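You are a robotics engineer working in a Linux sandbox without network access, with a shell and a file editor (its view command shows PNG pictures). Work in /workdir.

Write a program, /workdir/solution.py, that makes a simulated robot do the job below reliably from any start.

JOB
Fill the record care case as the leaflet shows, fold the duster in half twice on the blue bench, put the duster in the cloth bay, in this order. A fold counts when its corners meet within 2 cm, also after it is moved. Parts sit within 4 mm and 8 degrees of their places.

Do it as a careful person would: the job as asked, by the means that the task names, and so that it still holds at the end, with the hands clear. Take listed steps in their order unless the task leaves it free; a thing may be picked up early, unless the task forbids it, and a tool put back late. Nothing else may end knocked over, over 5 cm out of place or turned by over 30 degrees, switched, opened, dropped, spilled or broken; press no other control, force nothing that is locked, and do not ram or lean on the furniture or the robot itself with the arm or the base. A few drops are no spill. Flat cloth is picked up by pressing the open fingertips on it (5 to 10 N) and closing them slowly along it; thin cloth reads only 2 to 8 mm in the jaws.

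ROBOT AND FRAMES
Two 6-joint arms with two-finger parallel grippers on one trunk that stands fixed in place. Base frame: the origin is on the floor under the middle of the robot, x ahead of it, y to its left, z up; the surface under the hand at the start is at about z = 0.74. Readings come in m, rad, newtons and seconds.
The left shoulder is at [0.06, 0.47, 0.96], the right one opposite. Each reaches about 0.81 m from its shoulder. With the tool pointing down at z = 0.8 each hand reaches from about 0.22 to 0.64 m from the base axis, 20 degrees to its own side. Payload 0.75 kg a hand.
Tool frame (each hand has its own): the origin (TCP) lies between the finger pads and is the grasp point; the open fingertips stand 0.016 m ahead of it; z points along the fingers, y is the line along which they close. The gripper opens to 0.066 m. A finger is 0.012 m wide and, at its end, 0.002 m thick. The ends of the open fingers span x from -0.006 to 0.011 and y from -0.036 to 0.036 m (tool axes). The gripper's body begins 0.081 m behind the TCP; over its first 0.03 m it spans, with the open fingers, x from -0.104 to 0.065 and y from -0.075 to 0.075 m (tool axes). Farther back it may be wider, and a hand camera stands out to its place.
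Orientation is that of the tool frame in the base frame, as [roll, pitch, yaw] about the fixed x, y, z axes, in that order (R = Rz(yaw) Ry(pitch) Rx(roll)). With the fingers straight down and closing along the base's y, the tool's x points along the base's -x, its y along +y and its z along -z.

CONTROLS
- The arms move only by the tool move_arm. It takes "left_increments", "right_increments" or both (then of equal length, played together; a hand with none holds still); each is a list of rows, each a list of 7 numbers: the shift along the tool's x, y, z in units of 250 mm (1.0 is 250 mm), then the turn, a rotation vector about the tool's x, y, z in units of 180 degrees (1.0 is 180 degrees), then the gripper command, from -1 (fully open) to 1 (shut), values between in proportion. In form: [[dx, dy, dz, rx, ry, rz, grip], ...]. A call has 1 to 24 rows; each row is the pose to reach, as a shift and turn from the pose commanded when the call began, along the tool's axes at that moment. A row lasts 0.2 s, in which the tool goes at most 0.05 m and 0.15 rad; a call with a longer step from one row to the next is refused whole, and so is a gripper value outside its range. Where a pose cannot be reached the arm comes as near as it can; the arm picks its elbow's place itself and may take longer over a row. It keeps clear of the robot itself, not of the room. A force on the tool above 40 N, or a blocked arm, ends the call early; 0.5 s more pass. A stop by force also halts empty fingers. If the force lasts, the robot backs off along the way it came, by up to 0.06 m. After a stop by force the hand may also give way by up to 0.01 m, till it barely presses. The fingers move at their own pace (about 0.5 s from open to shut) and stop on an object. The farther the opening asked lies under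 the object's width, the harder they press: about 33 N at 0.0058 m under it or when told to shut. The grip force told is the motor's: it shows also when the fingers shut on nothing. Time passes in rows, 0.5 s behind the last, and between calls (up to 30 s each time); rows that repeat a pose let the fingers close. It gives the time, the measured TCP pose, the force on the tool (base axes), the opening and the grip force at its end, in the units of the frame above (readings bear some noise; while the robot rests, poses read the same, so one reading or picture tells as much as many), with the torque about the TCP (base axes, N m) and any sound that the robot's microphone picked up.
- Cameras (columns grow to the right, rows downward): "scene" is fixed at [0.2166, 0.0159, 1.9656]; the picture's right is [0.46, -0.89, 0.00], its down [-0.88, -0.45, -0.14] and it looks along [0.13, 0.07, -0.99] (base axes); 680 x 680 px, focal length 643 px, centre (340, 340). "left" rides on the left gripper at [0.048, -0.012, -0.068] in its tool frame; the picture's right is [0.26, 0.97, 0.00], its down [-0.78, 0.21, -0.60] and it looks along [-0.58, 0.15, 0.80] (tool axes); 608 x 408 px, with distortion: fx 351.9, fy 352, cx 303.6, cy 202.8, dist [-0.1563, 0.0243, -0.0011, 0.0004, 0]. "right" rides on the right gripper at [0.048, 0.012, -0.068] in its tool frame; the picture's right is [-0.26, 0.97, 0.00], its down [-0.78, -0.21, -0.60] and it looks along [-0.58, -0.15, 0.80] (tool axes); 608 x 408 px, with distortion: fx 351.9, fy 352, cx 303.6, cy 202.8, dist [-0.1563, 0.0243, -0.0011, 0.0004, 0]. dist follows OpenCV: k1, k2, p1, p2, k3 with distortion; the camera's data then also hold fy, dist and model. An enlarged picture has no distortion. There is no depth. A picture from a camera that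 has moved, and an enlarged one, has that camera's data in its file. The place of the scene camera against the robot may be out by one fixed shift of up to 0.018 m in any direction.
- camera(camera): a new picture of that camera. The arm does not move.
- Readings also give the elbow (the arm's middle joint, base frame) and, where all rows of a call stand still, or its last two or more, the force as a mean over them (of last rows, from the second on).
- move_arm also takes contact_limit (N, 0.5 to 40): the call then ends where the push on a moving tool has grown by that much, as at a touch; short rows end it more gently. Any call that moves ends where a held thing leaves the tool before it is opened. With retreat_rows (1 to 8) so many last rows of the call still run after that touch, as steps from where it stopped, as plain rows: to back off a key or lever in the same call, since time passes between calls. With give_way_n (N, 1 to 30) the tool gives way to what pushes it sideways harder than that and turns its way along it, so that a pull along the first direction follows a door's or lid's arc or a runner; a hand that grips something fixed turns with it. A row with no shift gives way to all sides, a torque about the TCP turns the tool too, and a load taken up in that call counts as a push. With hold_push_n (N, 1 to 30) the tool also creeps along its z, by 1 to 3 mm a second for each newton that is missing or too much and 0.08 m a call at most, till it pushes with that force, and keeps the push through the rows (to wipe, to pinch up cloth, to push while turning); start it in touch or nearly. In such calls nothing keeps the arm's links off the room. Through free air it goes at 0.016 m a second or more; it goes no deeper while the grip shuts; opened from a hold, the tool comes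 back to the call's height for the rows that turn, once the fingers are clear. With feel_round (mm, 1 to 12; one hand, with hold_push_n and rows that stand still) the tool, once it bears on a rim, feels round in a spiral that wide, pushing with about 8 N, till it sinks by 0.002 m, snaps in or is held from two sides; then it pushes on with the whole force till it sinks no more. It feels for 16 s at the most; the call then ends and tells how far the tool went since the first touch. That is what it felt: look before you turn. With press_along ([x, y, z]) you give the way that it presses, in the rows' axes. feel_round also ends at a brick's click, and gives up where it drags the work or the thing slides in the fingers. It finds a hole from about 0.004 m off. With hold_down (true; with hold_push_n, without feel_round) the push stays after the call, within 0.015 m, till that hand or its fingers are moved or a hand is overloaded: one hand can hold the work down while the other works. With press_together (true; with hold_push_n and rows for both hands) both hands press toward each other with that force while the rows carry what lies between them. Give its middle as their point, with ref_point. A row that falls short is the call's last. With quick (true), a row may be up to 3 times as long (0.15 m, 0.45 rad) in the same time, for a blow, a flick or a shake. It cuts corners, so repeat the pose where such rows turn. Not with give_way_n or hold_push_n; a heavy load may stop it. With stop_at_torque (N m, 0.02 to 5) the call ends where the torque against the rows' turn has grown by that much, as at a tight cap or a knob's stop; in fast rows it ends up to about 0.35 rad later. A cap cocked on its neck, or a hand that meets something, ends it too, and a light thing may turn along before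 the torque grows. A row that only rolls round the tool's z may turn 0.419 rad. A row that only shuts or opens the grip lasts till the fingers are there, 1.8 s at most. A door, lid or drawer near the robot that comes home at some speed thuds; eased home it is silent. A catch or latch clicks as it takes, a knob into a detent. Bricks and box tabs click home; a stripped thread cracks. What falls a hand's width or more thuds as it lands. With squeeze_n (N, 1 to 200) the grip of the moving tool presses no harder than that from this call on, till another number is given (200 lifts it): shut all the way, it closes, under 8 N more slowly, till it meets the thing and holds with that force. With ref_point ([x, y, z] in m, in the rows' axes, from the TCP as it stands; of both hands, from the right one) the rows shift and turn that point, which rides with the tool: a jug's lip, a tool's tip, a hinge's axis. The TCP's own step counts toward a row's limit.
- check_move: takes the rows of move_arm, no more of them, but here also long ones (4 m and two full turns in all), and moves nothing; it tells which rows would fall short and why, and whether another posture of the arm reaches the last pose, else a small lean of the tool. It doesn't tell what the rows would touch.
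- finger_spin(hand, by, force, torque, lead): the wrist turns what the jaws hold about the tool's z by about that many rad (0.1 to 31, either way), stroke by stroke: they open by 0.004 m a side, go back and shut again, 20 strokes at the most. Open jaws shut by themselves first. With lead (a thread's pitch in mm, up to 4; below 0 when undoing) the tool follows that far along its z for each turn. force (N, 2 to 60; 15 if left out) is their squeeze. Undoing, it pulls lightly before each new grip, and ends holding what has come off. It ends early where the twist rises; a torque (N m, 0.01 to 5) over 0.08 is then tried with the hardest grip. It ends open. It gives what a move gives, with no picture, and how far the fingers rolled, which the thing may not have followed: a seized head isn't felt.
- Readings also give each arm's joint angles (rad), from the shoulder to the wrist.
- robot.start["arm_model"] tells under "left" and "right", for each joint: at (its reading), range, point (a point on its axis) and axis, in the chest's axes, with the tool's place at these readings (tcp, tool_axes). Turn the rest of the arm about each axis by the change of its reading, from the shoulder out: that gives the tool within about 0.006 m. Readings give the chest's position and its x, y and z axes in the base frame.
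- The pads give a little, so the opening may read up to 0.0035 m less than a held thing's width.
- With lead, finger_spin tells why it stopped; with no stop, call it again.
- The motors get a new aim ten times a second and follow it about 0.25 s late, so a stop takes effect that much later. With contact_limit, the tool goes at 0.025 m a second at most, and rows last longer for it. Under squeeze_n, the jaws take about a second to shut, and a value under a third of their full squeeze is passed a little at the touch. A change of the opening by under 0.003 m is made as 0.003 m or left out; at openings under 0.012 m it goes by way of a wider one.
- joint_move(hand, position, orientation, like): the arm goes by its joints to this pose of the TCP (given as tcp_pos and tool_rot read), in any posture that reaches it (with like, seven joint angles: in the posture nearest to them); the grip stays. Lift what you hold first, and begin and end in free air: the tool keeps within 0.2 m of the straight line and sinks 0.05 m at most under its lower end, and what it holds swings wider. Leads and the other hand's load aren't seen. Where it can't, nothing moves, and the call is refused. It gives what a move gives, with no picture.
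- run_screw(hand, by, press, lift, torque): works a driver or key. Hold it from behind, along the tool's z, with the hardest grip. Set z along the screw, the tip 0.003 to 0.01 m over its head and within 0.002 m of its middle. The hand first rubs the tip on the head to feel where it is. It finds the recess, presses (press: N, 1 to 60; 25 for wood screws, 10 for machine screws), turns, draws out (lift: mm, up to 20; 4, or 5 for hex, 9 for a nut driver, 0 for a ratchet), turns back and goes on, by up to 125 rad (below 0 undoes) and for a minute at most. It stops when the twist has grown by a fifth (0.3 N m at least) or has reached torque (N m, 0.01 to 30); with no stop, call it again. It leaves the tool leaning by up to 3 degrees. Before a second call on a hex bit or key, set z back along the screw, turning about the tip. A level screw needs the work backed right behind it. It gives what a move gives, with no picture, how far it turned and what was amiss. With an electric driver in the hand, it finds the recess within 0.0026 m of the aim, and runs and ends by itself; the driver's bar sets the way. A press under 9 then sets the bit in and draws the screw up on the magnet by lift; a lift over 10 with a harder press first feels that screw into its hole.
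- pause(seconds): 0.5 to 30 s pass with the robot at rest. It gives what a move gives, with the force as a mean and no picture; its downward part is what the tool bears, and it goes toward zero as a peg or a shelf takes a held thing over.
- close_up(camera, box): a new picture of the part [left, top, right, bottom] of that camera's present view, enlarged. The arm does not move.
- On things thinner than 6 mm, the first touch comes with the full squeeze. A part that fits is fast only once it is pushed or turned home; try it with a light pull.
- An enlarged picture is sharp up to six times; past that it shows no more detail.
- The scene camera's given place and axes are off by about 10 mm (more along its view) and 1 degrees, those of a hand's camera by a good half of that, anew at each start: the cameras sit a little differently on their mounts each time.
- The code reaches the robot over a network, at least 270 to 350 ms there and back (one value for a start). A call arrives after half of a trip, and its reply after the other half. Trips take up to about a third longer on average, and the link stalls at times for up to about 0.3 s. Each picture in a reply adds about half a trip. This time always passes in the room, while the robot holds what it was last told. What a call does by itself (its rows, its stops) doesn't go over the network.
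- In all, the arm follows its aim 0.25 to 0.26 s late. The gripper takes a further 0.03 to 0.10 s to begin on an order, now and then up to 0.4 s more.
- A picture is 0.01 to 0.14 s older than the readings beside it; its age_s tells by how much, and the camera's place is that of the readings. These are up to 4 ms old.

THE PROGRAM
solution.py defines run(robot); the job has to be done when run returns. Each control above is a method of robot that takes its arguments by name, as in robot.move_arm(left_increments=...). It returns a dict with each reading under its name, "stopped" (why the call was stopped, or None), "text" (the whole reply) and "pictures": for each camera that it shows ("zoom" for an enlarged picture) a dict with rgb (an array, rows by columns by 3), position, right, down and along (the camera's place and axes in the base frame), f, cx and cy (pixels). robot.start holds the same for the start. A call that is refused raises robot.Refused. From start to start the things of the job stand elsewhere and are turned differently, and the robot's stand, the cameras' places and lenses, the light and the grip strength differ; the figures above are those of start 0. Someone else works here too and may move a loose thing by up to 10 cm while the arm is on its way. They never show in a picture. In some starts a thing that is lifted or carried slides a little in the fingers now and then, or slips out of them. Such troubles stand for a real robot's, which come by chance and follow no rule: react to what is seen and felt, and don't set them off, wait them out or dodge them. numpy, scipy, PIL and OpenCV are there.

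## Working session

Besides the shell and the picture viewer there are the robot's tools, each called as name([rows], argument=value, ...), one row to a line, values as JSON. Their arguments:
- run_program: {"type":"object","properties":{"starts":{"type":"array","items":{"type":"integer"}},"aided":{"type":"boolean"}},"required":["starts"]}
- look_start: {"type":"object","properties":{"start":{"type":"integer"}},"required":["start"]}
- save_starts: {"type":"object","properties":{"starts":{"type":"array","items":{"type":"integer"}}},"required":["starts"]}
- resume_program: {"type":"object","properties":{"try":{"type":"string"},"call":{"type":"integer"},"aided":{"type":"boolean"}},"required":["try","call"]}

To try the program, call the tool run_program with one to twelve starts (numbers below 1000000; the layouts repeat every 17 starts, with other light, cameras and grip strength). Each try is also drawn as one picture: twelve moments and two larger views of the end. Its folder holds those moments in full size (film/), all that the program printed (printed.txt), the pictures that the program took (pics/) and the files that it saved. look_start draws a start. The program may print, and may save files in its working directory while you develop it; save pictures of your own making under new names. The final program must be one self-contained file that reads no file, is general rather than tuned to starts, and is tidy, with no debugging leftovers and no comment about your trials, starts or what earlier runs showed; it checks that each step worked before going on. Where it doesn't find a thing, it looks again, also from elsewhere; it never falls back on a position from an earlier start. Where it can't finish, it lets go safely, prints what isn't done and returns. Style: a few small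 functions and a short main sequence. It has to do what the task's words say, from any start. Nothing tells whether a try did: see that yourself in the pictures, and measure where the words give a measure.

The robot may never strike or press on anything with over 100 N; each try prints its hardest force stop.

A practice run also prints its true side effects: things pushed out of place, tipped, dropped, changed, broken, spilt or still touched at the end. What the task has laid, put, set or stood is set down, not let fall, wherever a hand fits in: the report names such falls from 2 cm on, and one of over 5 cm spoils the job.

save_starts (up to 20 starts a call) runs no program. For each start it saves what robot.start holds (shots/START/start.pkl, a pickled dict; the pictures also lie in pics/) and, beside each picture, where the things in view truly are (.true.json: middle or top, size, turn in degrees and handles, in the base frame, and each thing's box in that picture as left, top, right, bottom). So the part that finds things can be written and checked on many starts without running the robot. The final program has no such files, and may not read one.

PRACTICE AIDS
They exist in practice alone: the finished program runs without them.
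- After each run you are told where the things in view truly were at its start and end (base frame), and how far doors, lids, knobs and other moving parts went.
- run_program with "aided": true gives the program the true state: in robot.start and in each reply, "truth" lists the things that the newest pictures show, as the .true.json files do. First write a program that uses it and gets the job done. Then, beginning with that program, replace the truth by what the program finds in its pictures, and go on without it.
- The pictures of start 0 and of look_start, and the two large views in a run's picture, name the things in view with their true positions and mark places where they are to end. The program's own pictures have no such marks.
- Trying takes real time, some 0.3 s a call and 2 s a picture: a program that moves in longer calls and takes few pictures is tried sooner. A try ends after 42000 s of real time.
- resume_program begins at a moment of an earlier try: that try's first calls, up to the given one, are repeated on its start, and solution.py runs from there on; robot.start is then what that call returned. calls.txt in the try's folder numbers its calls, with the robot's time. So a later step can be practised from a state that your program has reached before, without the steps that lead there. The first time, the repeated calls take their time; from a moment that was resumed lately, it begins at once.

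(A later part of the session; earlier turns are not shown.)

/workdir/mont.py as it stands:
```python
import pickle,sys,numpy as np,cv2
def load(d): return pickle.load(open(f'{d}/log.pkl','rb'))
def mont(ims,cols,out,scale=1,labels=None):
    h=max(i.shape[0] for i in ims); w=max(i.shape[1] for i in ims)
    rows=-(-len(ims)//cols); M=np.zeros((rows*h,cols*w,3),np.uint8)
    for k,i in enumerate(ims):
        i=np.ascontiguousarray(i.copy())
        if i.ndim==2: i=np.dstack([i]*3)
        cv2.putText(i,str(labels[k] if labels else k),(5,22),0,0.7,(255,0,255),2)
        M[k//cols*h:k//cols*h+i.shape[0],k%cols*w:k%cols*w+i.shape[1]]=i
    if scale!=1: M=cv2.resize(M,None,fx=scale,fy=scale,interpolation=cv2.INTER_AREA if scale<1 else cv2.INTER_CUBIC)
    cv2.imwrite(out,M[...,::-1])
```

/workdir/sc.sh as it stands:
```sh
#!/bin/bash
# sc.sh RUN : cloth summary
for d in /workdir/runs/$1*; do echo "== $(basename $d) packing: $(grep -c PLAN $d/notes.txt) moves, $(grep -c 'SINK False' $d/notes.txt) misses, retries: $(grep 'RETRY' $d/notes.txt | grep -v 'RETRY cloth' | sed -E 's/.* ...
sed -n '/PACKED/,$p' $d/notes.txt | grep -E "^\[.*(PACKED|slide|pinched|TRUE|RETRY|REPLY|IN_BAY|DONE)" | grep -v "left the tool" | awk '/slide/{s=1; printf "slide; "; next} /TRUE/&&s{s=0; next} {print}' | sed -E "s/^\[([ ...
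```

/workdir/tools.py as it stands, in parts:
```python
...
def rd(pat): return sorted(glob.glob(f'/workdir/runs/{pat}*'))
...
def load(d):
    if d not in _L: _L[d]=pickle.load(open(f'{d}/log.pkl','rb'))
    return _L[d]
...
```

run_program(starts=[104,105,106,107,108,109,110,111,112,113,114,115], aided=true)

```text
start 104: the program ran to its end; ended at 1157 s after 457 calls; force stops 0; side effects: none; picture: runs/143_start104/film.png
truly, at the start (base frame, m): wash bottle middle [0.595, -0.103, 0.788], turned -98.0 degrees; stylus fluid bottle middle [0.651, -0.128, 0.771], turned -69.0 degrees; stylus brush middle [0.581, -0.349, 0.761], turned -61.0 degrees; record weight middle [0.64, -0.028, 0.762], turned -97.0 degrees; single adapter middle [0.561, -0.18, 0.754], turned -74.0 degrees; bubble level middle [0.638, -0.187, 0.753], turned -108.0 degrees; record brush middle [0.568, 0.007, 0.755], turned -88.0 degrees; spare stylus pod middle [0.586, -0.261, 0.756], turned -70.0 degrees; duster middle [0.47, 0.271, 0.742], its own corners [[0.301, 0.39, 0.741], [0.341, 0.115, 0.741], [0.637, 0.146, 0.741], [0.594, 0.438, 0.741]], 98% lying open; blue bench top [0.625, 0.1, 0.74], turned -90.0 degrees; cloth bay top [0.4, -0.071, 0.746], turned -90.0 degrees
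truly, at the end (base frame, m): wash bottle middle [0.467, -0.201, 0.794], turned -94.0 degrees; stylus fluid bottle middle [0.466, -0.257, 0.777], turned -129.0 degrees; stylus brush middle [0.466, -0.31, 0.767], turned -16.0 degrees; record weight middle [0.4, -0.204, 0.768], turned -96.0 degrees; single adapter middle [0.401, -0.264, 0.76], turned -11.0 degrees; bubble level middle [0.4, -0.312, 0.759], turned 133.0 degrees; record brush middle [0.335, -0.224, 0.761], turned -90.0 degrees; spare stylus pod middle [0.335, -0.308, 0.762], turned 0.0 degrees; duster middle [0.404, -0.083, 0.749], its own corners [[0.493, -0.033, 0.747], [0.48, -0.026, 0.75], [0.48, -0.023, 0.749], [0.492, -0.033, 0.747]], 26% lying open; blue bench top [0.625, 0.1, 0.74], turned -90.0 degrees; cloth bay top [0.4, -0.071, 0.746], turned -90.0 degrees

start 105: the program ran to its end; ended at 1814 s after 653 calls; force stops 0; side effects: none; picture: runs/143_start105/film.png
truly, at the start (base frame, m): wash bottle middle [0.613, -0.144, 0.788], turned -91.0 degrees; stylus fluid bottle middle [0.612, -0.245, 0.771], turned -79.0 degrees; stylus brush middle [0.549, -0.333, 0.761], turned -105.0 degrees; record weight middle [0.571, -0.071, 0.762], turned -89.0 degrees; single adapter middle [0.557, -0.194, 0.754], turned -79.0 degrees; bubble level middle [0.56, -0.271, 0.753], turned -114.0 degrees; record brush middle [0.599, 0.037, 0.755], turned -92.0 degrees; spare stylus pod middle [0.618, -0.326, 0.756], turned -89.0 degrees; duster middle [0.47, 0.271, 0.742], its own corners [[0.301, 0.39, 0.741], [0.341, 0.115, 0.741], [0.637, 0.146, 0.741], [0.594, 0.438, 0.741]], 98% lying open; blue bench top [0.625, 0.1, 0.74], turned -90.0 degrees; cloth bay top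 [0.4, -0.071, 0.746], turned -90.0 degrees; record care case middle [0.4, -0.155, 0.755], turned -90.0 degrees
truly, at the end (base frame, m): wash bottle middle [0.466, -0.201, 0.794], turned -46.0 degrees; stylus fluid bottle middle [0.467, -0.257, 0.777], turned -109.0 degrees; stylus brush middle [0.465, -0.309, 0.767], turned -15.0 degrees; record weight middle [0.401, -0.204, 0.768], turned -43.0 degrees; single adapter middle [0.399, -0.264, 0.76], turned 10.0 degrees; bubble level middle [0.4, -0.313, 0.759], turned -55.0 degrees; record brush middle [0.334, -0.225, 0.761], turned 89.0 degrees; spare stylus pod middle [0.334, -0.309, 0.762], turned 2.0 degrees; duster middle [0.4, -0.069, 0.749], its own corners [[0.496, -0.022, 0.747], [0.463, 0.006, 0.749], [0.463, 0.009, 0.748], [0.463, 0.009, 0.747]], 28% lying open; blue bench top [0.625, 0.1, 0.74], turned -90.0 degrees; cloth bay top [0.4, -0.071, 0.746], turned -90.0 degrees
Stopped: the duster does not lie folded in its bay. Not done: put the duster in its bay.

start 106: the program ran to its end; ended at 1280 s after 513 calls; force stops 0; side effects: none; picture: runs/143_start106/film.png
truly, at the start (base frame, m): wash bottle middle [0.652, -0.155, 0.788], turned -71.0 degrees; stylus fluid bottle middle [0.706, -0.163, 0.771], turned -68.0 degrees; stylus brush middle [0.587, -0.321, 0.761], turned -76.0 degrees; record weight middle [0.635, -0.062, 0.762], turned -55.0 degrees; single adapter middle [0.554, -0.172, 0.754], turned -95.0 degrees; bubble level middle [0.549, -0.273, 0.753], turned -105.0 degrees; record brush middle [0.542, -0.004, 0.755], turned -98.0 degrees; spare stylus pod middle [0.63, -0.255, 0.756], turned -56.0 degrees; duster middle [0.47, 0.271, 0.742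], its own corners [[0.301, 0.39, 0.741], [0.341, 0.115, 0.741], [0.637, 0.146, 0.741], [0.594, 0.438, 0.741]], 98% lying open; blue bench top [0.625, 0.1, 0.74], turned -90.0 degrees; cloth bay top [0.4, -0.071, 0.746], turned -90.0 degrees; record care case middle [0.4, -0.155, 0.755], turned -90.0 degrees
truly, at the end (base frame, m): wash bottle middle [0.468, -0.2, 0.794], turned 1.0 degrees; stylus fluid bottle middle [0.467, -0.256, 0.777], turned -23.0 degrees; stylus brush middle [0.469, -0.307, 0.767], turned 45.0 degrees; record weight middle [0.402, -0.203, 0.768], turned -22.0 degrees; single adapter middle [0.403, -0.263, 0.76], turned -13.0 degrees; bubble level middle [0.402, -0.311, 0.759], turned -8.0 degrees; record brush middle [0.335, -0.225, 0.761], turned -89.0 degrees; spare stylus pod middle [0.337, -0.308, 0.762], turned -180.0 degrees; duster middle [0.391, -0.063, 0.749], its own corners [[0.465, 0.003, 0.747], [0.46, 0.005, 0.75], [0.46, 0.006, 0.748], [0.464, 0.006, 0.747]], 26% lying open; blue bench top [0.625, 0.1, 0.74], turned -90.0 degrees; cloth bay top [0.401, -0.07, 0.746], turned -90.0 degrees

start 107: the program ran to its end; ended at 1125 s after 459 calls; force stops 0; side effects: none; picture: runs/143_start107/film.png
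truly, at the start (base frame, m): wash bottle middle [0.644, -0.158, 0.788], turned -56.0 degrees; stylus fluid bottle middle [0.667, -0.229, 0.771], turned -64.0 degrees; stylus brush middle [0.55, -0.337, 0.761], turned -75.0 degrees; record weight middle [0.561, -0.075, 0.762], turned -99.0 degrees; single adapter middle [0.563, -0.152, 0.754], turned -68.0 degrees; bubble level middle [0.612, -0.238, 0.753], turned -85.0 degrees; record brush middle [0.574, 0.059, 0.755], turned -74.0 degrees; spare stylus pod middle [0.642, -0.331, 0.756], turned -52.0 degrees; duster middle [0.47, 0.271, 0.742], its own corners [[0.301, 0.39, 0.741], [0.341, 0.115, 0.741], [0.637, 0.146, 0.741], [0.594, 0.438, 0.741]], 98% lying open; blue bench top [0.625, 0.1, 0.74], turned -90.0 degrees; cloth bay top [0.4, -0.071, 0.746], turned -90.0 degrees
truly, at the end (base frame, m): wash bottle middle [0.466, -0.2, 0.794], turned -101.0 degrees; stylus fluid bottle middle [0.466, -0.258, 0.777], turned -125.0 degrees; stylus brush middle [0.465, -0.309, 0.767], turned 14.0 degrees; record weight middle [0.4, -0.203, 0.768], turned -47.0 degrees; single adapter middle [0.401, -0.263, 0.76], turned -24.0 degrees; bubble level middle [0.401, -0.312, 0.759], turned 153.0 degrees; record brush middle [0.335, -0.224, 0.761], turned -90.0 degrees; spare stylus pod middle [0.335, -0.308, 0.762], turned -179.0 degrees; duster middle [0.4, -0.085, 0.749], its own corners [[0.487, -0.035, 0.747], [0.484, -0.033, 0.749], [0.485, -0.034, 0.748], [0.485, -0.034, 0.747]], 25% lying open; blue bench top [0.625, 0.1, 0.74], turned -90.0 degrees; cloth bay top [0.4, -0.071, 0.746], turned -90.0 degrees

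start 108: the program ran to its end; ended at 1044 s after 429 calls; force stops 0; side effects: none; picture: runs/143_start108/film.png
truly, at the start (base frame, m): wash bottle middle [0.654, -0.119, 0.788], turned -104.0 degrees; stylus fluid bottle middle [0.691, -0.204, 0.771], turned -108.0 degrees; stylus brush middle [0.551, -0.305, 0.761], turned -102.0 degrees; record weight middle [0.633, -0.049, 0.762], turned -87.0 degrees; single adapter middle [0.566, -0.147, 0.754], turned -69.0 degrees; bubble level middle [0.608, -0.239, 0.753], turned -111.0 degrees; record brush middle [0.545, -0.042, 0.755], turned -100.0 degrees; spare stylus pod middle [0.548, -0.225, 0.756], turned -54.0 degrees; duster middle [0.47, 0.271, 0.742], its own corners [[0.301, 0.39, 0.741], [0.341, 0.115, 0.741], [0.637, 0.146, 0.741], [0.594, 0.438, 0.741]], 98% lying open; blue bench top [0.625, 0.1, 0.74], turned -90.0 degrees; cloth bay top [0.4, -0.071, 0.746], turned -90.0 degrees; record care case middle [0.4, -0.155, 0.755], turned -90.0 degrees
truly, at the end (base frame, m): wash bottle middle [0.465, -0.201, 0.794], turned 2.0 degrees; stylus fluid bottle middle [0.466, -0.256, 0.777], turned -168.0 degrees; stylus brush middle [0.466, -0.309, 0.767], turned -11.0 degrees; record weight middle [0.4, -0.204, 0.768], turned -101.0 degrees; single adapter middle [0.401, -0.263, 0.76], turned -23.0 degrees; bubble level middle [0.4, -0.313, 0.759], turned 144.0 degrees; record brush middle [0.334, -0.225, 0.761], turned 90.0 degrees; spare stylus pod middle [0.334, -0.308, 0.762], turned 0.0 degrees; duster middle [0.394, -0.076, 0.751], its own corners [[0.461, -0.007, 0.747], [0.46, -0.008, 0.749], [0.462, -0.006, 0.748], [0.46, -0.006, 0.747]], 24% lying open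; blue bench top [0.625, 0.1, 0.74], turned -90.0 degrees; cloth bay top [0.4, -0.071, 0.746], turned -90.0 degrees

start 109: the program ran to its end; ended at 1198 s after 478 calls; force stops 0; side effects: none; picture: runs/143_start109/film.png
truly, at the start (base frame, m): wash bottle middle [0.683, -0.301, 0.788], turned -70.0 degrees; stylus fluid bottle middle [0.623, -0.301, 0.771], turned -59.0 degrees; stylus brush middle [0.65, -0.492, 0.761], turned -99.0 degrees; record weight middle [0.635, -0.212, 0.762], turned -78.0 degrees; single adapter middle [0.541, -0.311, 0.754], turned -95.0 degrees; bubble level middle [0.613, -0.451, 0.753], turned -89.0 degrees; record brush middle [0.543, -0.22, 0.755], turned -88.0 degrees; spare stylus pod middle [0.684, -0.413, 0.756], turned -61.0 degrees; duster middle [0.47, 0.071, 0.742], its own corners [[0.301, 0.19, 0.741], [0.341, -0.085, 0.741], [0.637, -0.054, 0.741], [0.594, 0.238, 0.741]], 98% lying open; blue bench top [0.625, -0.1, 0.74], turned -90.0 degrees; cloth bay top [0.4, -0.271, 0.746], turned -90.0 degrees; record care case middle [0.4, -0.355, 0.755], turned -90.0 degrees
truly, at the end (base frame, m): wash bottle middle [0.466, -0.401, 0.794], turned -131.0 degrees; stylus fluid bottle middle [0.467, -0.457, 0.777], turned -75.0 degrees; stylus brush middle [0.467, -0.509, 0.767], turned 170.0 degrees; record weight middle [0.401, -0.404, 0.768], turned -5.0 degrees; single adapter middle [0.402, -0.465, 0.76], turned -156.0 degrees; bubble level middle [0.401, -0.514, 0.759], turned -150.0 degrees; record brush middle [0.335, -0.425, 0.761], turned -90.0 degrees; spare stylus pod middle [0.335, -0.51, 0.762], turned -179.0 degrees; duster middle [0.393, -0.263, 0.749], its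 own corners [[0.463, -0.193, 0.747], [0.46, -0.196, 0.75], [0.462, -0.19, 0.748], [0.462, -0.192, 0.747]], 25% lying open; blue bench top [0.625, -0.1, 0.74], turned -90.0 degrees; cloth bay top [0.4, -0.272, 0.746], turned -90.0 degrees; record care case middle [0.401, -0.356, 0.755], turned -90.0 degrees

start 110: the program ran to its end; ended at 1091 s after 438 calls; force stops 0; side effects: none; picture: runs/143_start110/film.png
truly, at the start (base frame, m): wash bottle middle [0.616, -0.141, 0.788], turned -70.0 degrees; stylus fluid bottle middle [0.6, -0.244, 0.771], turned -57.0 degrees; stylus brush middle [0.507, -0.371, 0.761], turned -93.0 degrees; record weight middle [0.55, -0.088, 0.762], turned -85.0 degrees; single adapter middle [0.551, -0.167, 0.754], turned -82.0 degrees; bubble level middle [0.548, -0.248, 0.753], turned -85.0 degrees; record brush middle [0.567, 0.009, 0.755], turned -91.0 degrees; spare stylus pod middle [0.62, -0.322, 0.756], turned -108.0 degrees; duster middle [0.47, 0.271, 0.742], its own corners [[0.301, 0.39, 0.741], [0.341, 0.115, 0.741], [0.637, 0.146, 0.741], [0.594, 0.439, 0.741]], 98% lying open; blue bench top [0.625, 0.1, 0.74], turned -90.0 degrees; cloth bay top [0.4, -0.071, 0.746], turned -90.0 degrees
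truly, at the end (base frame, m): wash bottle middle [0.466, -0.201, 0.794], turned -99.0 degrees; stylus fluid bottle middle [0.466, -0.257, 0.777], turned -57.0 degrees; stylus brush middle [0.466, -0.309, 0.767], turned 58.0 degrees; record weight middle [0.4, -0.204, 0.768], turned -39.0 degrees; single adapter middle [0.4, -0.264, 0.76], turned -36.0 degrees; bubble level middle [0.4, -0.313, 0.759], turned 6.0 degrees; record brush middle [0.334, -0.225, 0.761], turned 91.0 degrees; spare stylus pod middle [0.335, -0.309, 0.762], turned 90.0 degrees; duster middle [0.411, -0.079, 0.748], its own corners [[0.493, -0.023, 0.747], [0.491, -0.02, 0.749], [0.493, -0.02, 0.748], [0.489, -0.018, 0.747]], 26% lying open; blue bench top [0.625, 0.1, 0.74], turned -90.0 degrees; cloth bay top [0.4, -0.071, 0.746], turned -90.0 degrees

start 111: the program ran to its end; ended at 1097 s after 446 calls; force stops 0; side effects: none; picture: runs/143_start111/film.png
truly, at the start (base frame, m): wash bottle middle [0.633, -0.164, 0.788], turned -69.0 degrees; stylus fluid bottle middle [0.695, -0.207, 0.771], turned -76.0 degrees; stylus brush middle [0.576, -0.209, 0.761], turned -60.0 degrees; record weight middle [0.642, -0.058, 0.762], turned -104.0 degrees; single adapter middle [0.543, -0.126, 0.754], turned -114.0 degrees; bubble level middle [0.549, -0.278, 0.753], turned -62.0 degrees; record brush middle [0.564, 0.064, 0.755], turned -78.0 degrees; spare stylus pod middle [0.644, -0.343, 0.756], turned -113.0 degrees; duster middle [0.47, 0.271, 0.742], its own corners [[0.301, 0.39, 0.741], [0.341, 0.115, 0.741], [0.637, 0.146, 0.741], [0.594, 0.438, 0.741]], 98% lying open; blue bench top [0.625, 0.1, 0.74], turned -90.0 degrees; cloth bay top [0.4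, -0.071, 0.746], turned -90.0 degrees
truly, at the end (base frame, m): wash bottle middle [0.465, -0.201, 0.794], turned -25.0 degrees; stylus fluid bottle middle [0.466, -0.257, 0.777], turned -16.0 degrees; stylus brush middle [0.466, -0.309, 0.767], turned 0.0 degrees; record weight middle [0.399, -0.205, 0.768], turned -75.0 degrees; single adapter middle [0.4, -0.265, 0.76], turned -54.0 degrees; bubble level middle [0.399, -0.313, 0.759], turned 26.0 degrees; record brush middle [0.333, -0.226, 0.761], turned -90.0 degrees; spare stylus pod middle [0.333, -0.309, 0.762], turned -180.0 degrees; duster middle [0.406, -0.075, 0.748], its own corners [[0.484, -0.012, 0.747], [0.48, -0.011, 0.749], [0.481, -0.009, 0.748], [0.483, -0.011, 0.747]], 26% lying open; blue bench top [0.625, 0.1, 0.74], turned -90.0 degrees; cloth bay top [0.4, -0.071, 0.746], turned -90.0 degrees

start 112: the program ran to its end; ended at 1105 s after 440 calls; force stops 0; side effects: none; picture: runs/143_start112/film.png
truly, at the start (base frame, m): wash bottle middle [0.626, -0.09, 0.788], turned -96.0 degrees; stylus fluid bottle middle [0.606, -0.249, 0.771], turned -94.0 degrees; stylus brush middle [0.486, -0.365, 0.761], turned -86.0 degrees; record weight middle [0.555, -0.09, 0.762], turned -82.0 degrees; single adapter middle [0.629, -0.157, 0.754], turned -88.0 degrees; bubble level middle [0.549, -0.235, 0.753], turned -74.0 degrees; record brush middle [0.542, 0.041, 0.755], turned -88.0 degrees; spare stylus pod middle [0.611, -0.318, 0.756], turned -96.0 degrees; duster middle [0.47, 0.271, 0.742], its own corners [[0.301, 0.39, 0.741], [0.341, 0.115, 0.741], [0.637, 0.146, 0.741], [0.594, 0.438, 0.741]], 98% lying open; blue bench top [0.625, 0.1, 0.74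], turned -90.0 degrees; cloth bay top [0.4, -0.071, 0.746], turned -90.0 degrees; record care case middle [0.4, -0.155, 0.755], turned -90.0 degrees
truly, at the end (base frame, m): wash bottle middle [0.466, -0.201, 0.794], turned -52.0 degrees; stylus fluid bottle middle [0.467, -0.256, 0.777], turned -109.0 degrees; stylus brush middle [0.467, -0.308, 0.767], turned -85.0 degrees; record weight middle [0.399, -0.204, 0.768], turned -38.0 degrees; single adapter middle [0.401, -0.263, 0.76], turned 152.0 degrees; bubble level middle [0.4, -0.313, 0.759], turned 15.0 degrees; record brush middle [0.334, -0.225, 0.761], turned -90.0 degrees; spare stylus pod middle [0.334, -0.309, 0.762], turned 2.0 degrees; duster middle [0.404, -0.081, 0.749], its own corners [[0.489, -0.03, 0.747], [0.486, -0.026, 0.749], [0.487, -0.026, 0.748], [0.485, -0.025, 0.747]], 26% lying open; blue bench top [0.625, 0.1, 0.74], turned -90.0 degrees; cloth bay top [0.4, -0.071, 0.746], turned -90.0 degrees

start 113: the program ran to its end; ended at 996 s after 404 calls; force stops 0; side effects: none; picture: runs/143_start113/film.png
truly, at the start (base frame, m): wash bottle middle [0.615, -0.135, 0.788], turned -82.0 degrees; stylus fluid bottle middle [0.616, -0.207, 0.771], turned -72.0 degrees; stylus brush middle [0.572, -0.339, 0.761], turned -104.0 degrees; record weight middle [0.55, -0.083, 0.762], turned -79.0 degrees; single adapter middle [0.558, -0.165, 0.754], turned -93.0 degrees; bubble level middle [0.545, -0.278, 0.753], turned -67.0 degrees; record brush middle [0.564, 0.022, 0.755], turned -92.0 degrees; spare stylus pod middle [0.611, -0.286, 0.756], turned -49.0 degrees; duster middle [0.47, 0.271, 0.742], its own corners [[0.301, 0.39, 0.741], [0.341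, 0.115, 0.741], [0.637, 0.146, 0.741], [0.594, 0.438, 0.741]], 98% lying open; blue bench top [0.625, 0.1, 0.74], turned -90.0 degrees; cloth bay top [0.4, -0.071, 0.746], turned -90.0 degrees; record care case middle [0.4, -0.155, 0.755], turned -90.0 degrees
truly, at the end (base frame, m): wash bottle middle [0.468, -0.201, 0.794], turned -113.0 degrees; stylus fluid bottle middle [0.469, -0.257, 0.777], turned -115.0 degrees; stylus brush middle [0.469, -0.309, 0.767], turned -29.0 degrees; record weight middle [0.402, -0.204, 0.768], turned -34.0 degrees; single adapter middle [0.403, -0.265, 0.76], turned -48.0 degrees; bubble level middle [0.402, -0.314, 0.759], turned 9.0 degrees; record brush middle [0.336, -0.225, 0.761], turned -90.0 degrees; spare stylus pod middle [0.337, -0.31, 0.762], turned 1.0 degrees; duster middle [0.392, -0.064, 0.751], its own corners [[0.457, 0.004, 0.747], [0.46, 0.002, 0.75], [0.462, 0.008, 0.749], [0.464, 0.006, 0.747]], 25% lying open; blue bench top [0.625, 0.1, 0.74], turned -90.0 degrees; cloth bay top [0.401, -0.071, 0.746], turned -90.0 degrees

start 114: the program ran to its end; ended at 980 s after 409 calls; force stops 0; side effects: none; picture: runs/143_start114/film.png
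truly, at the start (base frame, m): wash bottle middle [0.63, -0.158, 0.788], turned -56.0 degrees; stylus fluid bottle middle [0.603, -0.238, 0.771], turned -107.0 degrees; stylus brush middle [0.643, -0.224, 0.761], turned -90.0 degrees; record weight middle [0.63, -0.063, 0.762], turned -98.0 degrees; single adapter middle [0.547, -0.183, 0.754], turned -65.0 degrees; bubble level middle [0.534, -0.263, 0.753], turned -95.0 degrees; record brush middle [0.571, 0.073, 0.755], turned -97.0 degrees; spare stylus pod middle [0.634, -0.311, 0.756], turned -86.0 degrees; duster middle [0.47, 0.271, 0.742], its own corners [[0.301, 0.39, 0.741], [0.341, 0.115, 0.741], [0.637, 0.146, 0.741], [0.594, 0.438, 0.741]], 98% lying open; blue bench top [0.625, 0.1, 0.74], turned -90.0 degrees; cloth bay top [0.4, -0.071, 0.746], turned -90.0 degrees; record care case middle [0.4, -0.155, 0.755], turned -90.0 degrees
truly, at the end (base frame, m): wash bottle middle [0.465, -0.201, 0.794], turned -10.0 degrees; stylus fluid bottle middle [0.467, -0.257, 0.777], turned -137.0 degrees; stylus brush middle [0.465, -0.31, 0.767], turned -27.0 degrees; record weight middle [0.4, -0.203, 0.768], turned -88.0 degrees; single adapter middle [0.4, -0.263, 0.76], turned 9.0 degrees; bubble level middle [0.399, -0.314, 0.759], turned -4.0 degrees; record brush middle [0.334, -0.224, 0.761], turned -90.0 degrees; spare stylus pod middle [0.334, -0.31, 0.762], turned 0.0 degrees; duster middle [0.397, -0.065, 0.751], its own corners [[0.458, 0.012, 0.747], [0.454, 0.013, 0.749], [0.456, 0.014, 0.748], [0.453, 0.013, 0.747]], 25% lying open; blue bench top [0.625, 0.1, 0.74], turned -90.0 degrees; cloth bay top [0.4, -0.071, 0.746], turned -90.0 degrees

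start 115: the program ran to its end; ended at 1066 s after 442 calls; force stops 0; side effects: none; picture: runs/143_start115/film.png
truly, at the start (base frame, m): wash bottle middle [0.638, -0.093, 0.788], turned -111.0 degrees; stylus fluid bottle middle [0.619, -0.221, 0.771], turned -73.0 degrees; stylus brush middle [0.531, -0.366, 0.761], turned -85.0 degrees; record weight middle [0.562, -0.07, 0.762], turned -89.0 degrees; single adapter middle [0.554, -0.191, 0.754], turned -86.0 degrees; bubble level middle [0.539, -0.275, 0.753], turned -87.0 degrees; record brush middle [0.565, 0.021, 0.755], turned -96.0 degrees; spare stylus pod middle [0.663, -0.292, 0.756], turned -109.0 degrees; duster middle [0.47, 0.271, 0.742], its own corners [[0.301, 0.39, 0.741], [0.341, 0.115, 0.741], [0.637, 0.146, 0.741], [0.594, 0.439, 0.741]], 98% lying open; blue bench top [0.625, 0.1, 0.74], turned -90.0 degrees; cloth bay top [0.4, -0.071, 0.746], turned -90.0 degrees
truly, at the end (base frame, m): wash bottle middle [0.466, -0.201, 0.794], turned -6.0 degrees; stylus fluid bottle middle [0.467, -0.256, 0.777], turned -118.0 degrees; stylus brush middle [0.468, -0.308, 0.767], turned 35.0 degrees; record weight middle [0.402, -0.204, 0.768], turned -59.0 degrees; single adapter middle [0.402, -0.263, 0.76], turned 19.0 degrees; bubble level middle [0.402, -0.313, 0.759], turned 4.0 degrees; record brush middle [0.335, -0.225, 0.761], turned -90.0 degrees; spare stylus pod middle [0.335, -0.308, 0.762], turned -180.0 degrees; duster middle [0.407, -0.077, 0.748], its own corners [[0.485, -0.017, 0.747], [0.486, -0.017, 0.75], [0.487, -0.015, 0.749], [0.487, -0.016, 0.748]], 26% lying open; blue bench top [0.625, 0.1, 0.74], turned -90.0 degrees; cloth bay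 top [0.401, -0.071, 0.746], turned -90.0 degrees
```

```bash
cd /workdir && ./sc.sh 143
```

```text
== 143_start104 packing: 12 moves, 1 misses, retries: 
282 PACKED;slide; [330 844] pinched [r 1.8 l 1.8];348 released [298 301 2 4 297 300] top 0.751;384 pinched [r 1.8 l 3.4];402 released [4 4 2 1 4 4] top 0.758;438 pinched [r 2.6];449 released [15 17 1 3 14 16] top 0.767;457 END [15 17 1 3 14 16] top 0.767;457 IN_BAY True;457 DONE;
== 143_start105 packing: 10 moves, 3 misses, retries: 
440 PACKED;slide; [489 1389] pinched [r 1.8 l 2.0];507 released [297 297 2 2 298 298] top 0.744;543 pinched [r 2.4 l 2.6];561 released [50 50 50 4 2 3] top 0.76;616 pinched [r 2.6];627 released [43 45 45 3 4 1] top 0.763;653 END [43 45 45 3 4 1] top 0.763;653 IN_BAY False;
<run_path>.Unfinished: the duster does not lie folded in its bay
== 143_start106 packing: 14 moves, 4 misses, retries: sa 'stopped in row 8 (right hand): the held thing ;
340 PACKED;slide; [388 974] pinched [r 1.8 l 1.8];406 released [297 300 2 4 297 300] top 0.75;441 pinched [r 1.6 l 4.6];459 released [6 5 4 1 2 1] top 0.76;494 pinched [r 1.6];505 released [6 6 3 2 5 4] top 0.763;513 END [6 6 3 2 5 4] top 0.763;513 IN_BAY True;513 DONE;
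== 143_start107 packing: 11 moves, 5 misses, retries: rw 'the jaws missed the record weight');
286 PACKED;slide; [335 826] pinched [r 1.7 l 1.8];353 released [298 300 2 3 297 299] top 0.751;386 pinched [r 1.8 l 2.8];403 released [6 5 4 2 6 6] top 0.761;440 pinched [r 2.5];451 released [4 2 2 2 2 1] top 0.765;459 END [4 2 2 2 2 1] top 0.765;459 IN_BAY True;459 DONE;
== 143_start108 packing: 11 moves, 0 misses, retries: 
254 PACKED;slide; [302 742] pinched [r 1.8 l 1.8];320 released [298 301 2 4 296 299] top 0.751;354 pinched [r 1.6 l 3.0];372 released [5 5 2 2 3 3] top 0.759;410 pinched [r 2.3];421 released [2 2 1 3 3 2] top 0.767;429 END [2 2 1 3 3 2] top 0.767;429 IN_BAY True;429 DONE;
== 143_start109 packing: 11 moves, 8 misses, retries: ssp 'the spare stylus pod is not where it was');ssp 'the spare stylus pod does not go in');
298 PACKED;slide; [350 887] pinched [r 1.5 l 1.9];368 released [298 300 3 4 297 299] top 0.753;404 pinched [r 1.5 l 3.0];422 released [4 5 1 2 3 4] top 0.761;458 pinched [r 1.5];470 released [5 3 1 7 5 2] top 0.767;478 END [5 3 1 7 5 2] top 0.767;478 IN_BAY True;478 DONE;
== 143_start110 packing: 10 moves, 3 misses, retries: 
262 PACKED;slide; [311 792] pinched [r 1.5 l 1.9];329 released [298 298 2 2 299 299] top 0.745;365 pinched [r 2.3 l 2.7];383 released [6 6 7 3 7 9] top 0.756;419 pinched [r 2.7];430 released [4 3 6 2 3 5] top 0.76;438 END [4 3 6 2 3 5] top 0.76;438 IN_BAY True;438 DONE;
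== 143_start111 packing: 12 moves, 0 misses, retries: 
269 PACKED;slide; [320 799] pinched [r 1.6 l 1.8];338 released [298 298 2 1 298 298] top 0.748;374 pinched [r 2.3 l 3.4];392 released [4 4 1 1 3 2] top 0.753;427 pinched [r 2.3];438 released [5 4 1 2 4 3] top 0.757;446 END [5 4 1 2 4 3] top 0.757;446 IN_BAY True;446 DONE;
== 143_start112 packing: 10 moves, 3 misses, retries: 
263 PACKED;slide; [314 795] pinched [r 1.7 l 1.7];332 released [299 297 5 3 299 297] top 0.751;367 pinched [r 2.2 l 2.6];385 released [8 5 8 3 4 4] top 0.754;421 pinched [r 2.2];432 released [5 5 6 1 2 2] top 0.766;440 END [5 5 6 1 2 2] top 0.766;440 IN_BAY True;440 DONE;
== 143_start113 packing: 10 moves, 0 misses, retries: 
227 PACKED;slide; [277 687] pinched [r 1.6 l 1.8];295 released [298 299 2 1 297 298] top 0.75;331 pinched [r 1.6 l 3.3];349 released [6 8 7 2 3 1] top 0.759;385 pinched [r 1.6];396 released [5 7 7 6 6 3] top 0.771;404 END [5 7 7 6 6 3] top 0.771;404 IN_BAY True;404 DONE;
== 143_start114 packing: 10 moves, 0 misses, retries: 
236 PACKED;slide; [286 690] pinched [r 1.9 l 1.9];304 released [298 299 2 2 298 299] top 0.751;338 pinched [r 2.9 l 3.5];355 released [4 4 1 4 3 3] top 0.753;390 pinched [r 2.7];401 released [5 3 5 2 2 3] top 0.769;409 END [5 3 5 2 2 3] top 0.769;409 IN_BAY True;409 DONE;
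== 143_start115 packing: 11 moves, 1 misses, retries: rb 'the record brush has slipped in the fingers');
263 PACKED;slide; [315 766] pinched [r 1.8 l 1.8];333 released [298 299 3 1 298 299] top 0.751;370 pinched [r 2.2 l 3.0];388 released [4 4 2 2 2 2] top 0.752;423 pinched [r 2.2];434 released [3 3 2 2 2 1] top 0.758;442 END [3 3 2 2 2 1] top 0.758;442 IN_BAY True;442 DONE;
```

```bash
cd /workdir && sed -n '/PACKED/,$p' runs/143_start105/notes.txt | grep -E "see |pressed|pinched|LIFTED|TRUE|REPLY" | cut -c1-230 | head -24; python3 - <<'E'
from tools import *
d=rd('143_start105')[0]; D=load(d)
print([(l['n'],l['call'][:2],l['kw']['camera'][0]) for l in D['log'] if l['call'] in('camera','close_up') and 500<l['n']<620])
E
python3 t43.py 143; cat pk.py
```

```text
[447 1281] see l [[-59,271],[237,302],[197,592],[-98,545]] spans [[297,299],[277,292]] off [[-1,0],[0,-1],[0,-1],[-3,1]]
[451 1294] pressed [('l', '[0,0,1]', 'roll', np.float64(0.001), 'lean', 0.0, 12.0)]
[457 1309] TRUE released [[-108,531,1],[-118,233,1],[178,226,1],[185,523,1]] d [298 418 293 296 419 297] top 0.743
[464 1327] see l [[-120,232],[175,227],[184,522],[-108,531]] spans [[295,293],[299,296]] off [[0,0],[2,1],[3,-1],[1,1]]
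[471 1347] see r [[-120,233],[175,228],[185,523],[-108,532]] spans [[295,293],[299,295]] off [[0,-1],[2,0],[3,-2],[0,0]]
[476 1366] pressed [('r', '[1,1,2]', 'roll', np.float64(0.001), 'lean', 0.55, 17.0), ('l', '[1,0,1]', 'roll', np.float64(-0.005), 'lean', -0.0, 21.0)]
[485 1383] REPLY move_arm stopped in row 1 (left hand): the held thing left the tool; the commanded pose is now the measured one
[489 1389] pinched [('r', 1.8), ('l', 2.0)]
[493 1394] LIFTED [28,239,150] [38,514,156] [[35,528,21],[21,232,15],[26,233,13],[38,529,21]]
[507 1433] TRUE released [[179,376,2],[-118,368,2],[-118,370,1],[180,374,1]] d [297 297   2   2 298 298] top 0.744
[514 1452] see l [[-115,222],[182,228],[179,376],[-118,369]] spans [[297,297],[147,148]] off [[0,0],[0,-1],[0,1],[1,-2]]
[521 1472] see r [[-114,223],[183,228],[181,377],[-117,372]] spans [[298,298],[149,148]] off [[-2,-1],[-1,-4],[-1,-2],[-1,-3]]
[527 1492] pressed [('r', '[0,1,2]', 'roll', np.float64(0.001), 'lean', 0.57, 27.0), ('l', '[1,0,0]', 'roll', np.float64(-0.001), 'lean', -0.25, 26.0)]
[529 1495] REPLY move_arm stopped in row 1 (right hand): the held thing left the tool; the commanded pose is now the measured one
[532 1500] REPLY move_arm stopped in row 1 (right hand): the held thing left the tool; the commanded pose is now the measured one
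[535 1505] REPLY move_arm stopped in row 1 (left hand): the held thing left the tool; the commanded pose is now the measured one
[539 1510] REPLY move_arm stopped in row 1 (right hand): the held thing left the tool; the commanded pose is now the measured one
[543 1517] pinched [('r', 2.4), ('l', 2.6)]
[547 1522] LIFTED [27,234,152] [28,358,153] [[33,394,47],[2,374,29],[23,374,18],[38,374,20]]
[561 1560] TRUE released [[-88,410,1],[-131,384,3],[-132,387,1],[-131,384,1]] d [50 50 50  4  2  3] top 0.76
[568 1579] see l [[-129,234],[24,239],[22,382],[-133,419]] spans [[153,159],[185,143]] off [[45,-9],[2,-35],[1,-32],[2,-35]]
[594 1661] see r [[-128,243],[27,242],[28,383],[-132,420]] spans [[156,164],[177,140]] off [[44,-11],[1,-36],[0,-33],[1,-36]]
[602 1683] pressed [('r', '[1,1,3]', 'roll', np.float64(0.047), 'lean', 0.46, 20.0)]
[606 1688] REPLY move_arm stopped in row 1 (right hand): the held thing left the tool; the commanded pose is now the measured one
[(507, 'cl', 's'), (508, 'ca', 's'), (511, 'ca', 'l'), (515, 'ca', 's'), (518, 'ca', 'r'), (526, 'ca', 's'), (544, 'cl', 'r'), (545, 'cl', 'l'), (547, 'ca', 's'), (561, 'cl', 's'), (562, 'ca', 's'), (565, 'ca', 'l'), (569, 'cl', 's'), (572, 'ca', 'l'), (578, 'ca', 'r'), (584, 'ca', 'l'), (588, 'ca', 's'), (591, 'ca', 'r'), (597, 'ca', 'r'), (599, 'ca', 'r'), (601, 'ca', 's'), (617, 'cl', 'r')]
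43_start104 max 4 R 1.8 L 3.4 inset R 20.7 L 11.3 Fz 26 28
   Rdx -1 -1 -2 0 -2 -3 -1 -4 -3 -2 -2 -2 -1 -1 -1 | Rdy 0 1 2 1 1 | Ldx 0 0 1 0 0 1 1 1 1 0 0 0 1 1 1 | Ldy 0 0 -1 -1 -1
43_start105 max 50 R 2.4 L 2.6 inset R 14.0 L 11.9 Fz 27 26
   Rdx 0 0 0 0 -1 0 0 0 -1 0 0 -2 -1 -1 -1 | Rdy 1 2 1 0 0 | Ldx -1 0 0 0 0 0 0 0 0 -1 -1 -1 0 0 0 | Ldy 0 -1 -2 -2 -2
43_start106 max 6 R 1.6 L 4.6 inset R 18.1 L 10.8 Fz 26 27
   Rdx -1 0 -1 0 1 2 2 1 2 1 0 0 0 0 | Rdy -1 0 1 1 1 | Ldx 0 0 0 -1 0 0 0 -1 0 0 -1 -1 -1 -2 | Ldy 0 -1 -1 -1 -1
43_start107 max 6 R 1.8 L 2.8 inset R 19.5 L 10.4 Fz 25 27
   Rdx -1 -2 -2 -2 -1 -1 -1 -2 -2 -2 -2 -2 -2 | Rdy 1 0 2 1 | Ldx 0 0 0 0 0 0 1 0 0 1 0 0 0 | Ldy -1 -1 -1 -1
43_start108 max 5 R 1.6 L 3.0 inset R 19.0 L 10.8 Fz 25 26
   Rdx -1 -1 0 0 0 0 1 0 0 0 0 0 0 | Rdy -1 0 0 1 | Ldx 0 1 0 1 0 1 0 0 0 0 0 0 0 | Ldy 0 0 0 -1
43_start109 max 5 R 1.5 L 3.0 inset R 19.6 L 10.1 Fz 25 29
   Rdx -1 -1 -1 -1 -1 -1 -1 -3 -2 -2 -2 -2 -2 -2 -2 | Rdy 0 1 1 2 1 | Ldx 0 1 1 0 0 1 1 1 1 1 1 1 1 1 1 | Ldy -1 -1 -1 -2 -1
43_start110 max 9 R 2.3 L 2.7 inset R 13.6 L 10.6 Fz 26 27
   Rdx 0 0 0 0 0 0 0 0 0 0 0 0 0 0 0 | Rdy 0 1 1 1 1 | Ldx -1 -1 -1 -2 -2 -2 -2 -2 -2 -2 -2 -2 -2 -2 -2 | Ldy -1 -2 -2 -2 -2
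43_start111 max 4 R 2.3 L 3.4 inset R 17.1 L 10.5 Fz 26 31
   Rdx 0 0 0 0 0 0 0 1 0 0 1 0 0 0 0 | Rdy 0 0 1 1 1 | Ldx 0 -1 0 0 0 0 -1 -1 -1 -1 -1 0 0 0 0 | Ldy -1 -1 -1 -1 -1
43_start112 max 8 R 2.2 L 2.6 inset R 14.2 L 10.5 Fz 29 29
   Rdx 0 0 0 1 1 0 1 1 1 1 1 3 2 2 | Rdy 0 1 1 1 1 | Ldx 0 0 -1 -1 -1 0 0 0 0 0 0 0 0 0 | Ldy 0 0 -1 -1 -1
43_start113 max 8 R 1.6 L 3.3 inset R 17.7 L 9.2 Fz 26 30
   Rdx 0 0 0 0 0 1 1 1 1 1 0 0 0 0 0 | Rdy 1 1 0 1 1 | Ldx 0 0 1 1 0 1 1 1 0 1 0 0 0 0 0 | Ldy 0 -1 -2 -2 -2
43_start114 max 4 R 2.9 L 3.5 inset R 17.7 L 11.5 Fz 25 29
   Rdx 0 -1 -2 -1 -1 -2 -1 -1 -2 -1 -1 -1 -1 -1 | Rdy 1 2 3 3 4 | Ldx 0 1 1 1 1 1 1 1 1 1 1 1 1 1 | Ldy 0 0 0 -1 -1
43_start115 max 4 R 2.2 L 3.0 inset R 19.5 L 9.7 Fz 29 27
   Rdx 1 1 -1 -1 0 -1 -1 -1 -1 -1 -1 -1 -1 -2 -2 -2 | Rdy 1 1 1 1 1 | Ldx 0 0 0 1 1 1 2 2 2 1 2 2 2 2 3 3 | Ldy -1 -1 -1 -2 -2
# pk.py cols height run:n,n ... : montage of the pictures of calls n (harness numbering)
import sys
from tools import *
ims=[];lab=[];H=int(sys.argv[2])
for a in sys.argv[3:]:
    r,ns=a.split(':'); d=rd(r)[-1]; D=load(d); allv=[v['n'] for v in D['views']]
    calls=[l['n'] for l in D['log'] if l['call'] in ('camera','close_up')]
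    fs=sorted([f for f in glob.glob(d+'/pics/*.png') if not os.path.basename(f).startswith('000')],key=lambda f:int(os.path.basename(f).split('_')[0]))
    for n in ns.split(','):
        sel=[c for c in calls if int(n.split('-')[0])<=c<=int(n.split('-')[-1])] if '-' in n else [max(c for c in calls if c<=int(n))]
        for c in sel:
            im=cv2.imread(fs[calls.index(c)-len(calls)])[...,::-1]; ims.append(cv2.resize(im,(H*im.shape[1]//im.shape[0],H),interpolation=cv2.INTER_AREA)); lab.append('%s:%d'%(r[:3],c))
mont(ims,int(sys.argv[1]),'v/a.png',labels=lab,scale=1)
```

```bash
cd /workdir && python3 pk.py 4 340 143_start105:544,545,561,565 143_start110:366,367,383,387 143_start112:368,369,385,389 && grep LIFTED runs/143*/notes.txt | awk 'NR%2==0' | cut -c10-17,35-
```

```text
start10481] LIFTED [29,240,150] [30,355,154] [[44,368,19],[14,369,22],[20,368,17],[42,372,19]]
start105522] LIFTED [27,234,152] [28,358,153] [[33,394,47],[2,374,29],[23,374,18],[38,374,20]]
start106110] LIFTED [26,237,150] [28,356,153] [[41,365,20],[18,363,20],[21,368,17],[39,370,18]]
start10760] LIFTED [25,238,139] [31,356,158] [[46,385,29],[4,379,31],[19,383,26],[44,385,27]]
start10872] LIFTED [31,238,147] [34,357,159] [[48,377,26],[21,375,29],[33,376,23],[45,379,25]]
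start109022] LIFTED [24,438,148] [28,556,153] [[35,560,17],[15,565,22],[15,567,17],[33,565,16]]
start11025] LIFTED [31,232,149] [35,358,154] [[49,377,24],[20,377,25],[26,377,20],[47,374,21]]
start11131] LIFTED [26,234,152] [29,356,154] [[42,366,20],[16,370,23],[25,371,19],[38,369,20]]
start11230] LIFTED [33,236,149] [32,361,154] [[46,381,24],[16,379,24],[25,377,19],[41,376,20]]
start11325] LIFTED [26,239,149] [33,360,155] [[45,366,20],[19,365,23],[25,369,18],[44,373,20]]
start11421] LIFTED [30,239,152] [33,360,155] [[44,373,23],[14,375,25],[31,376,20],[43,374,21]]
start11598] LIFTED [26,237,151] [34,357,157] [[47,371,25],[13,372,29],[30,372,22],[43,373,23]]
```

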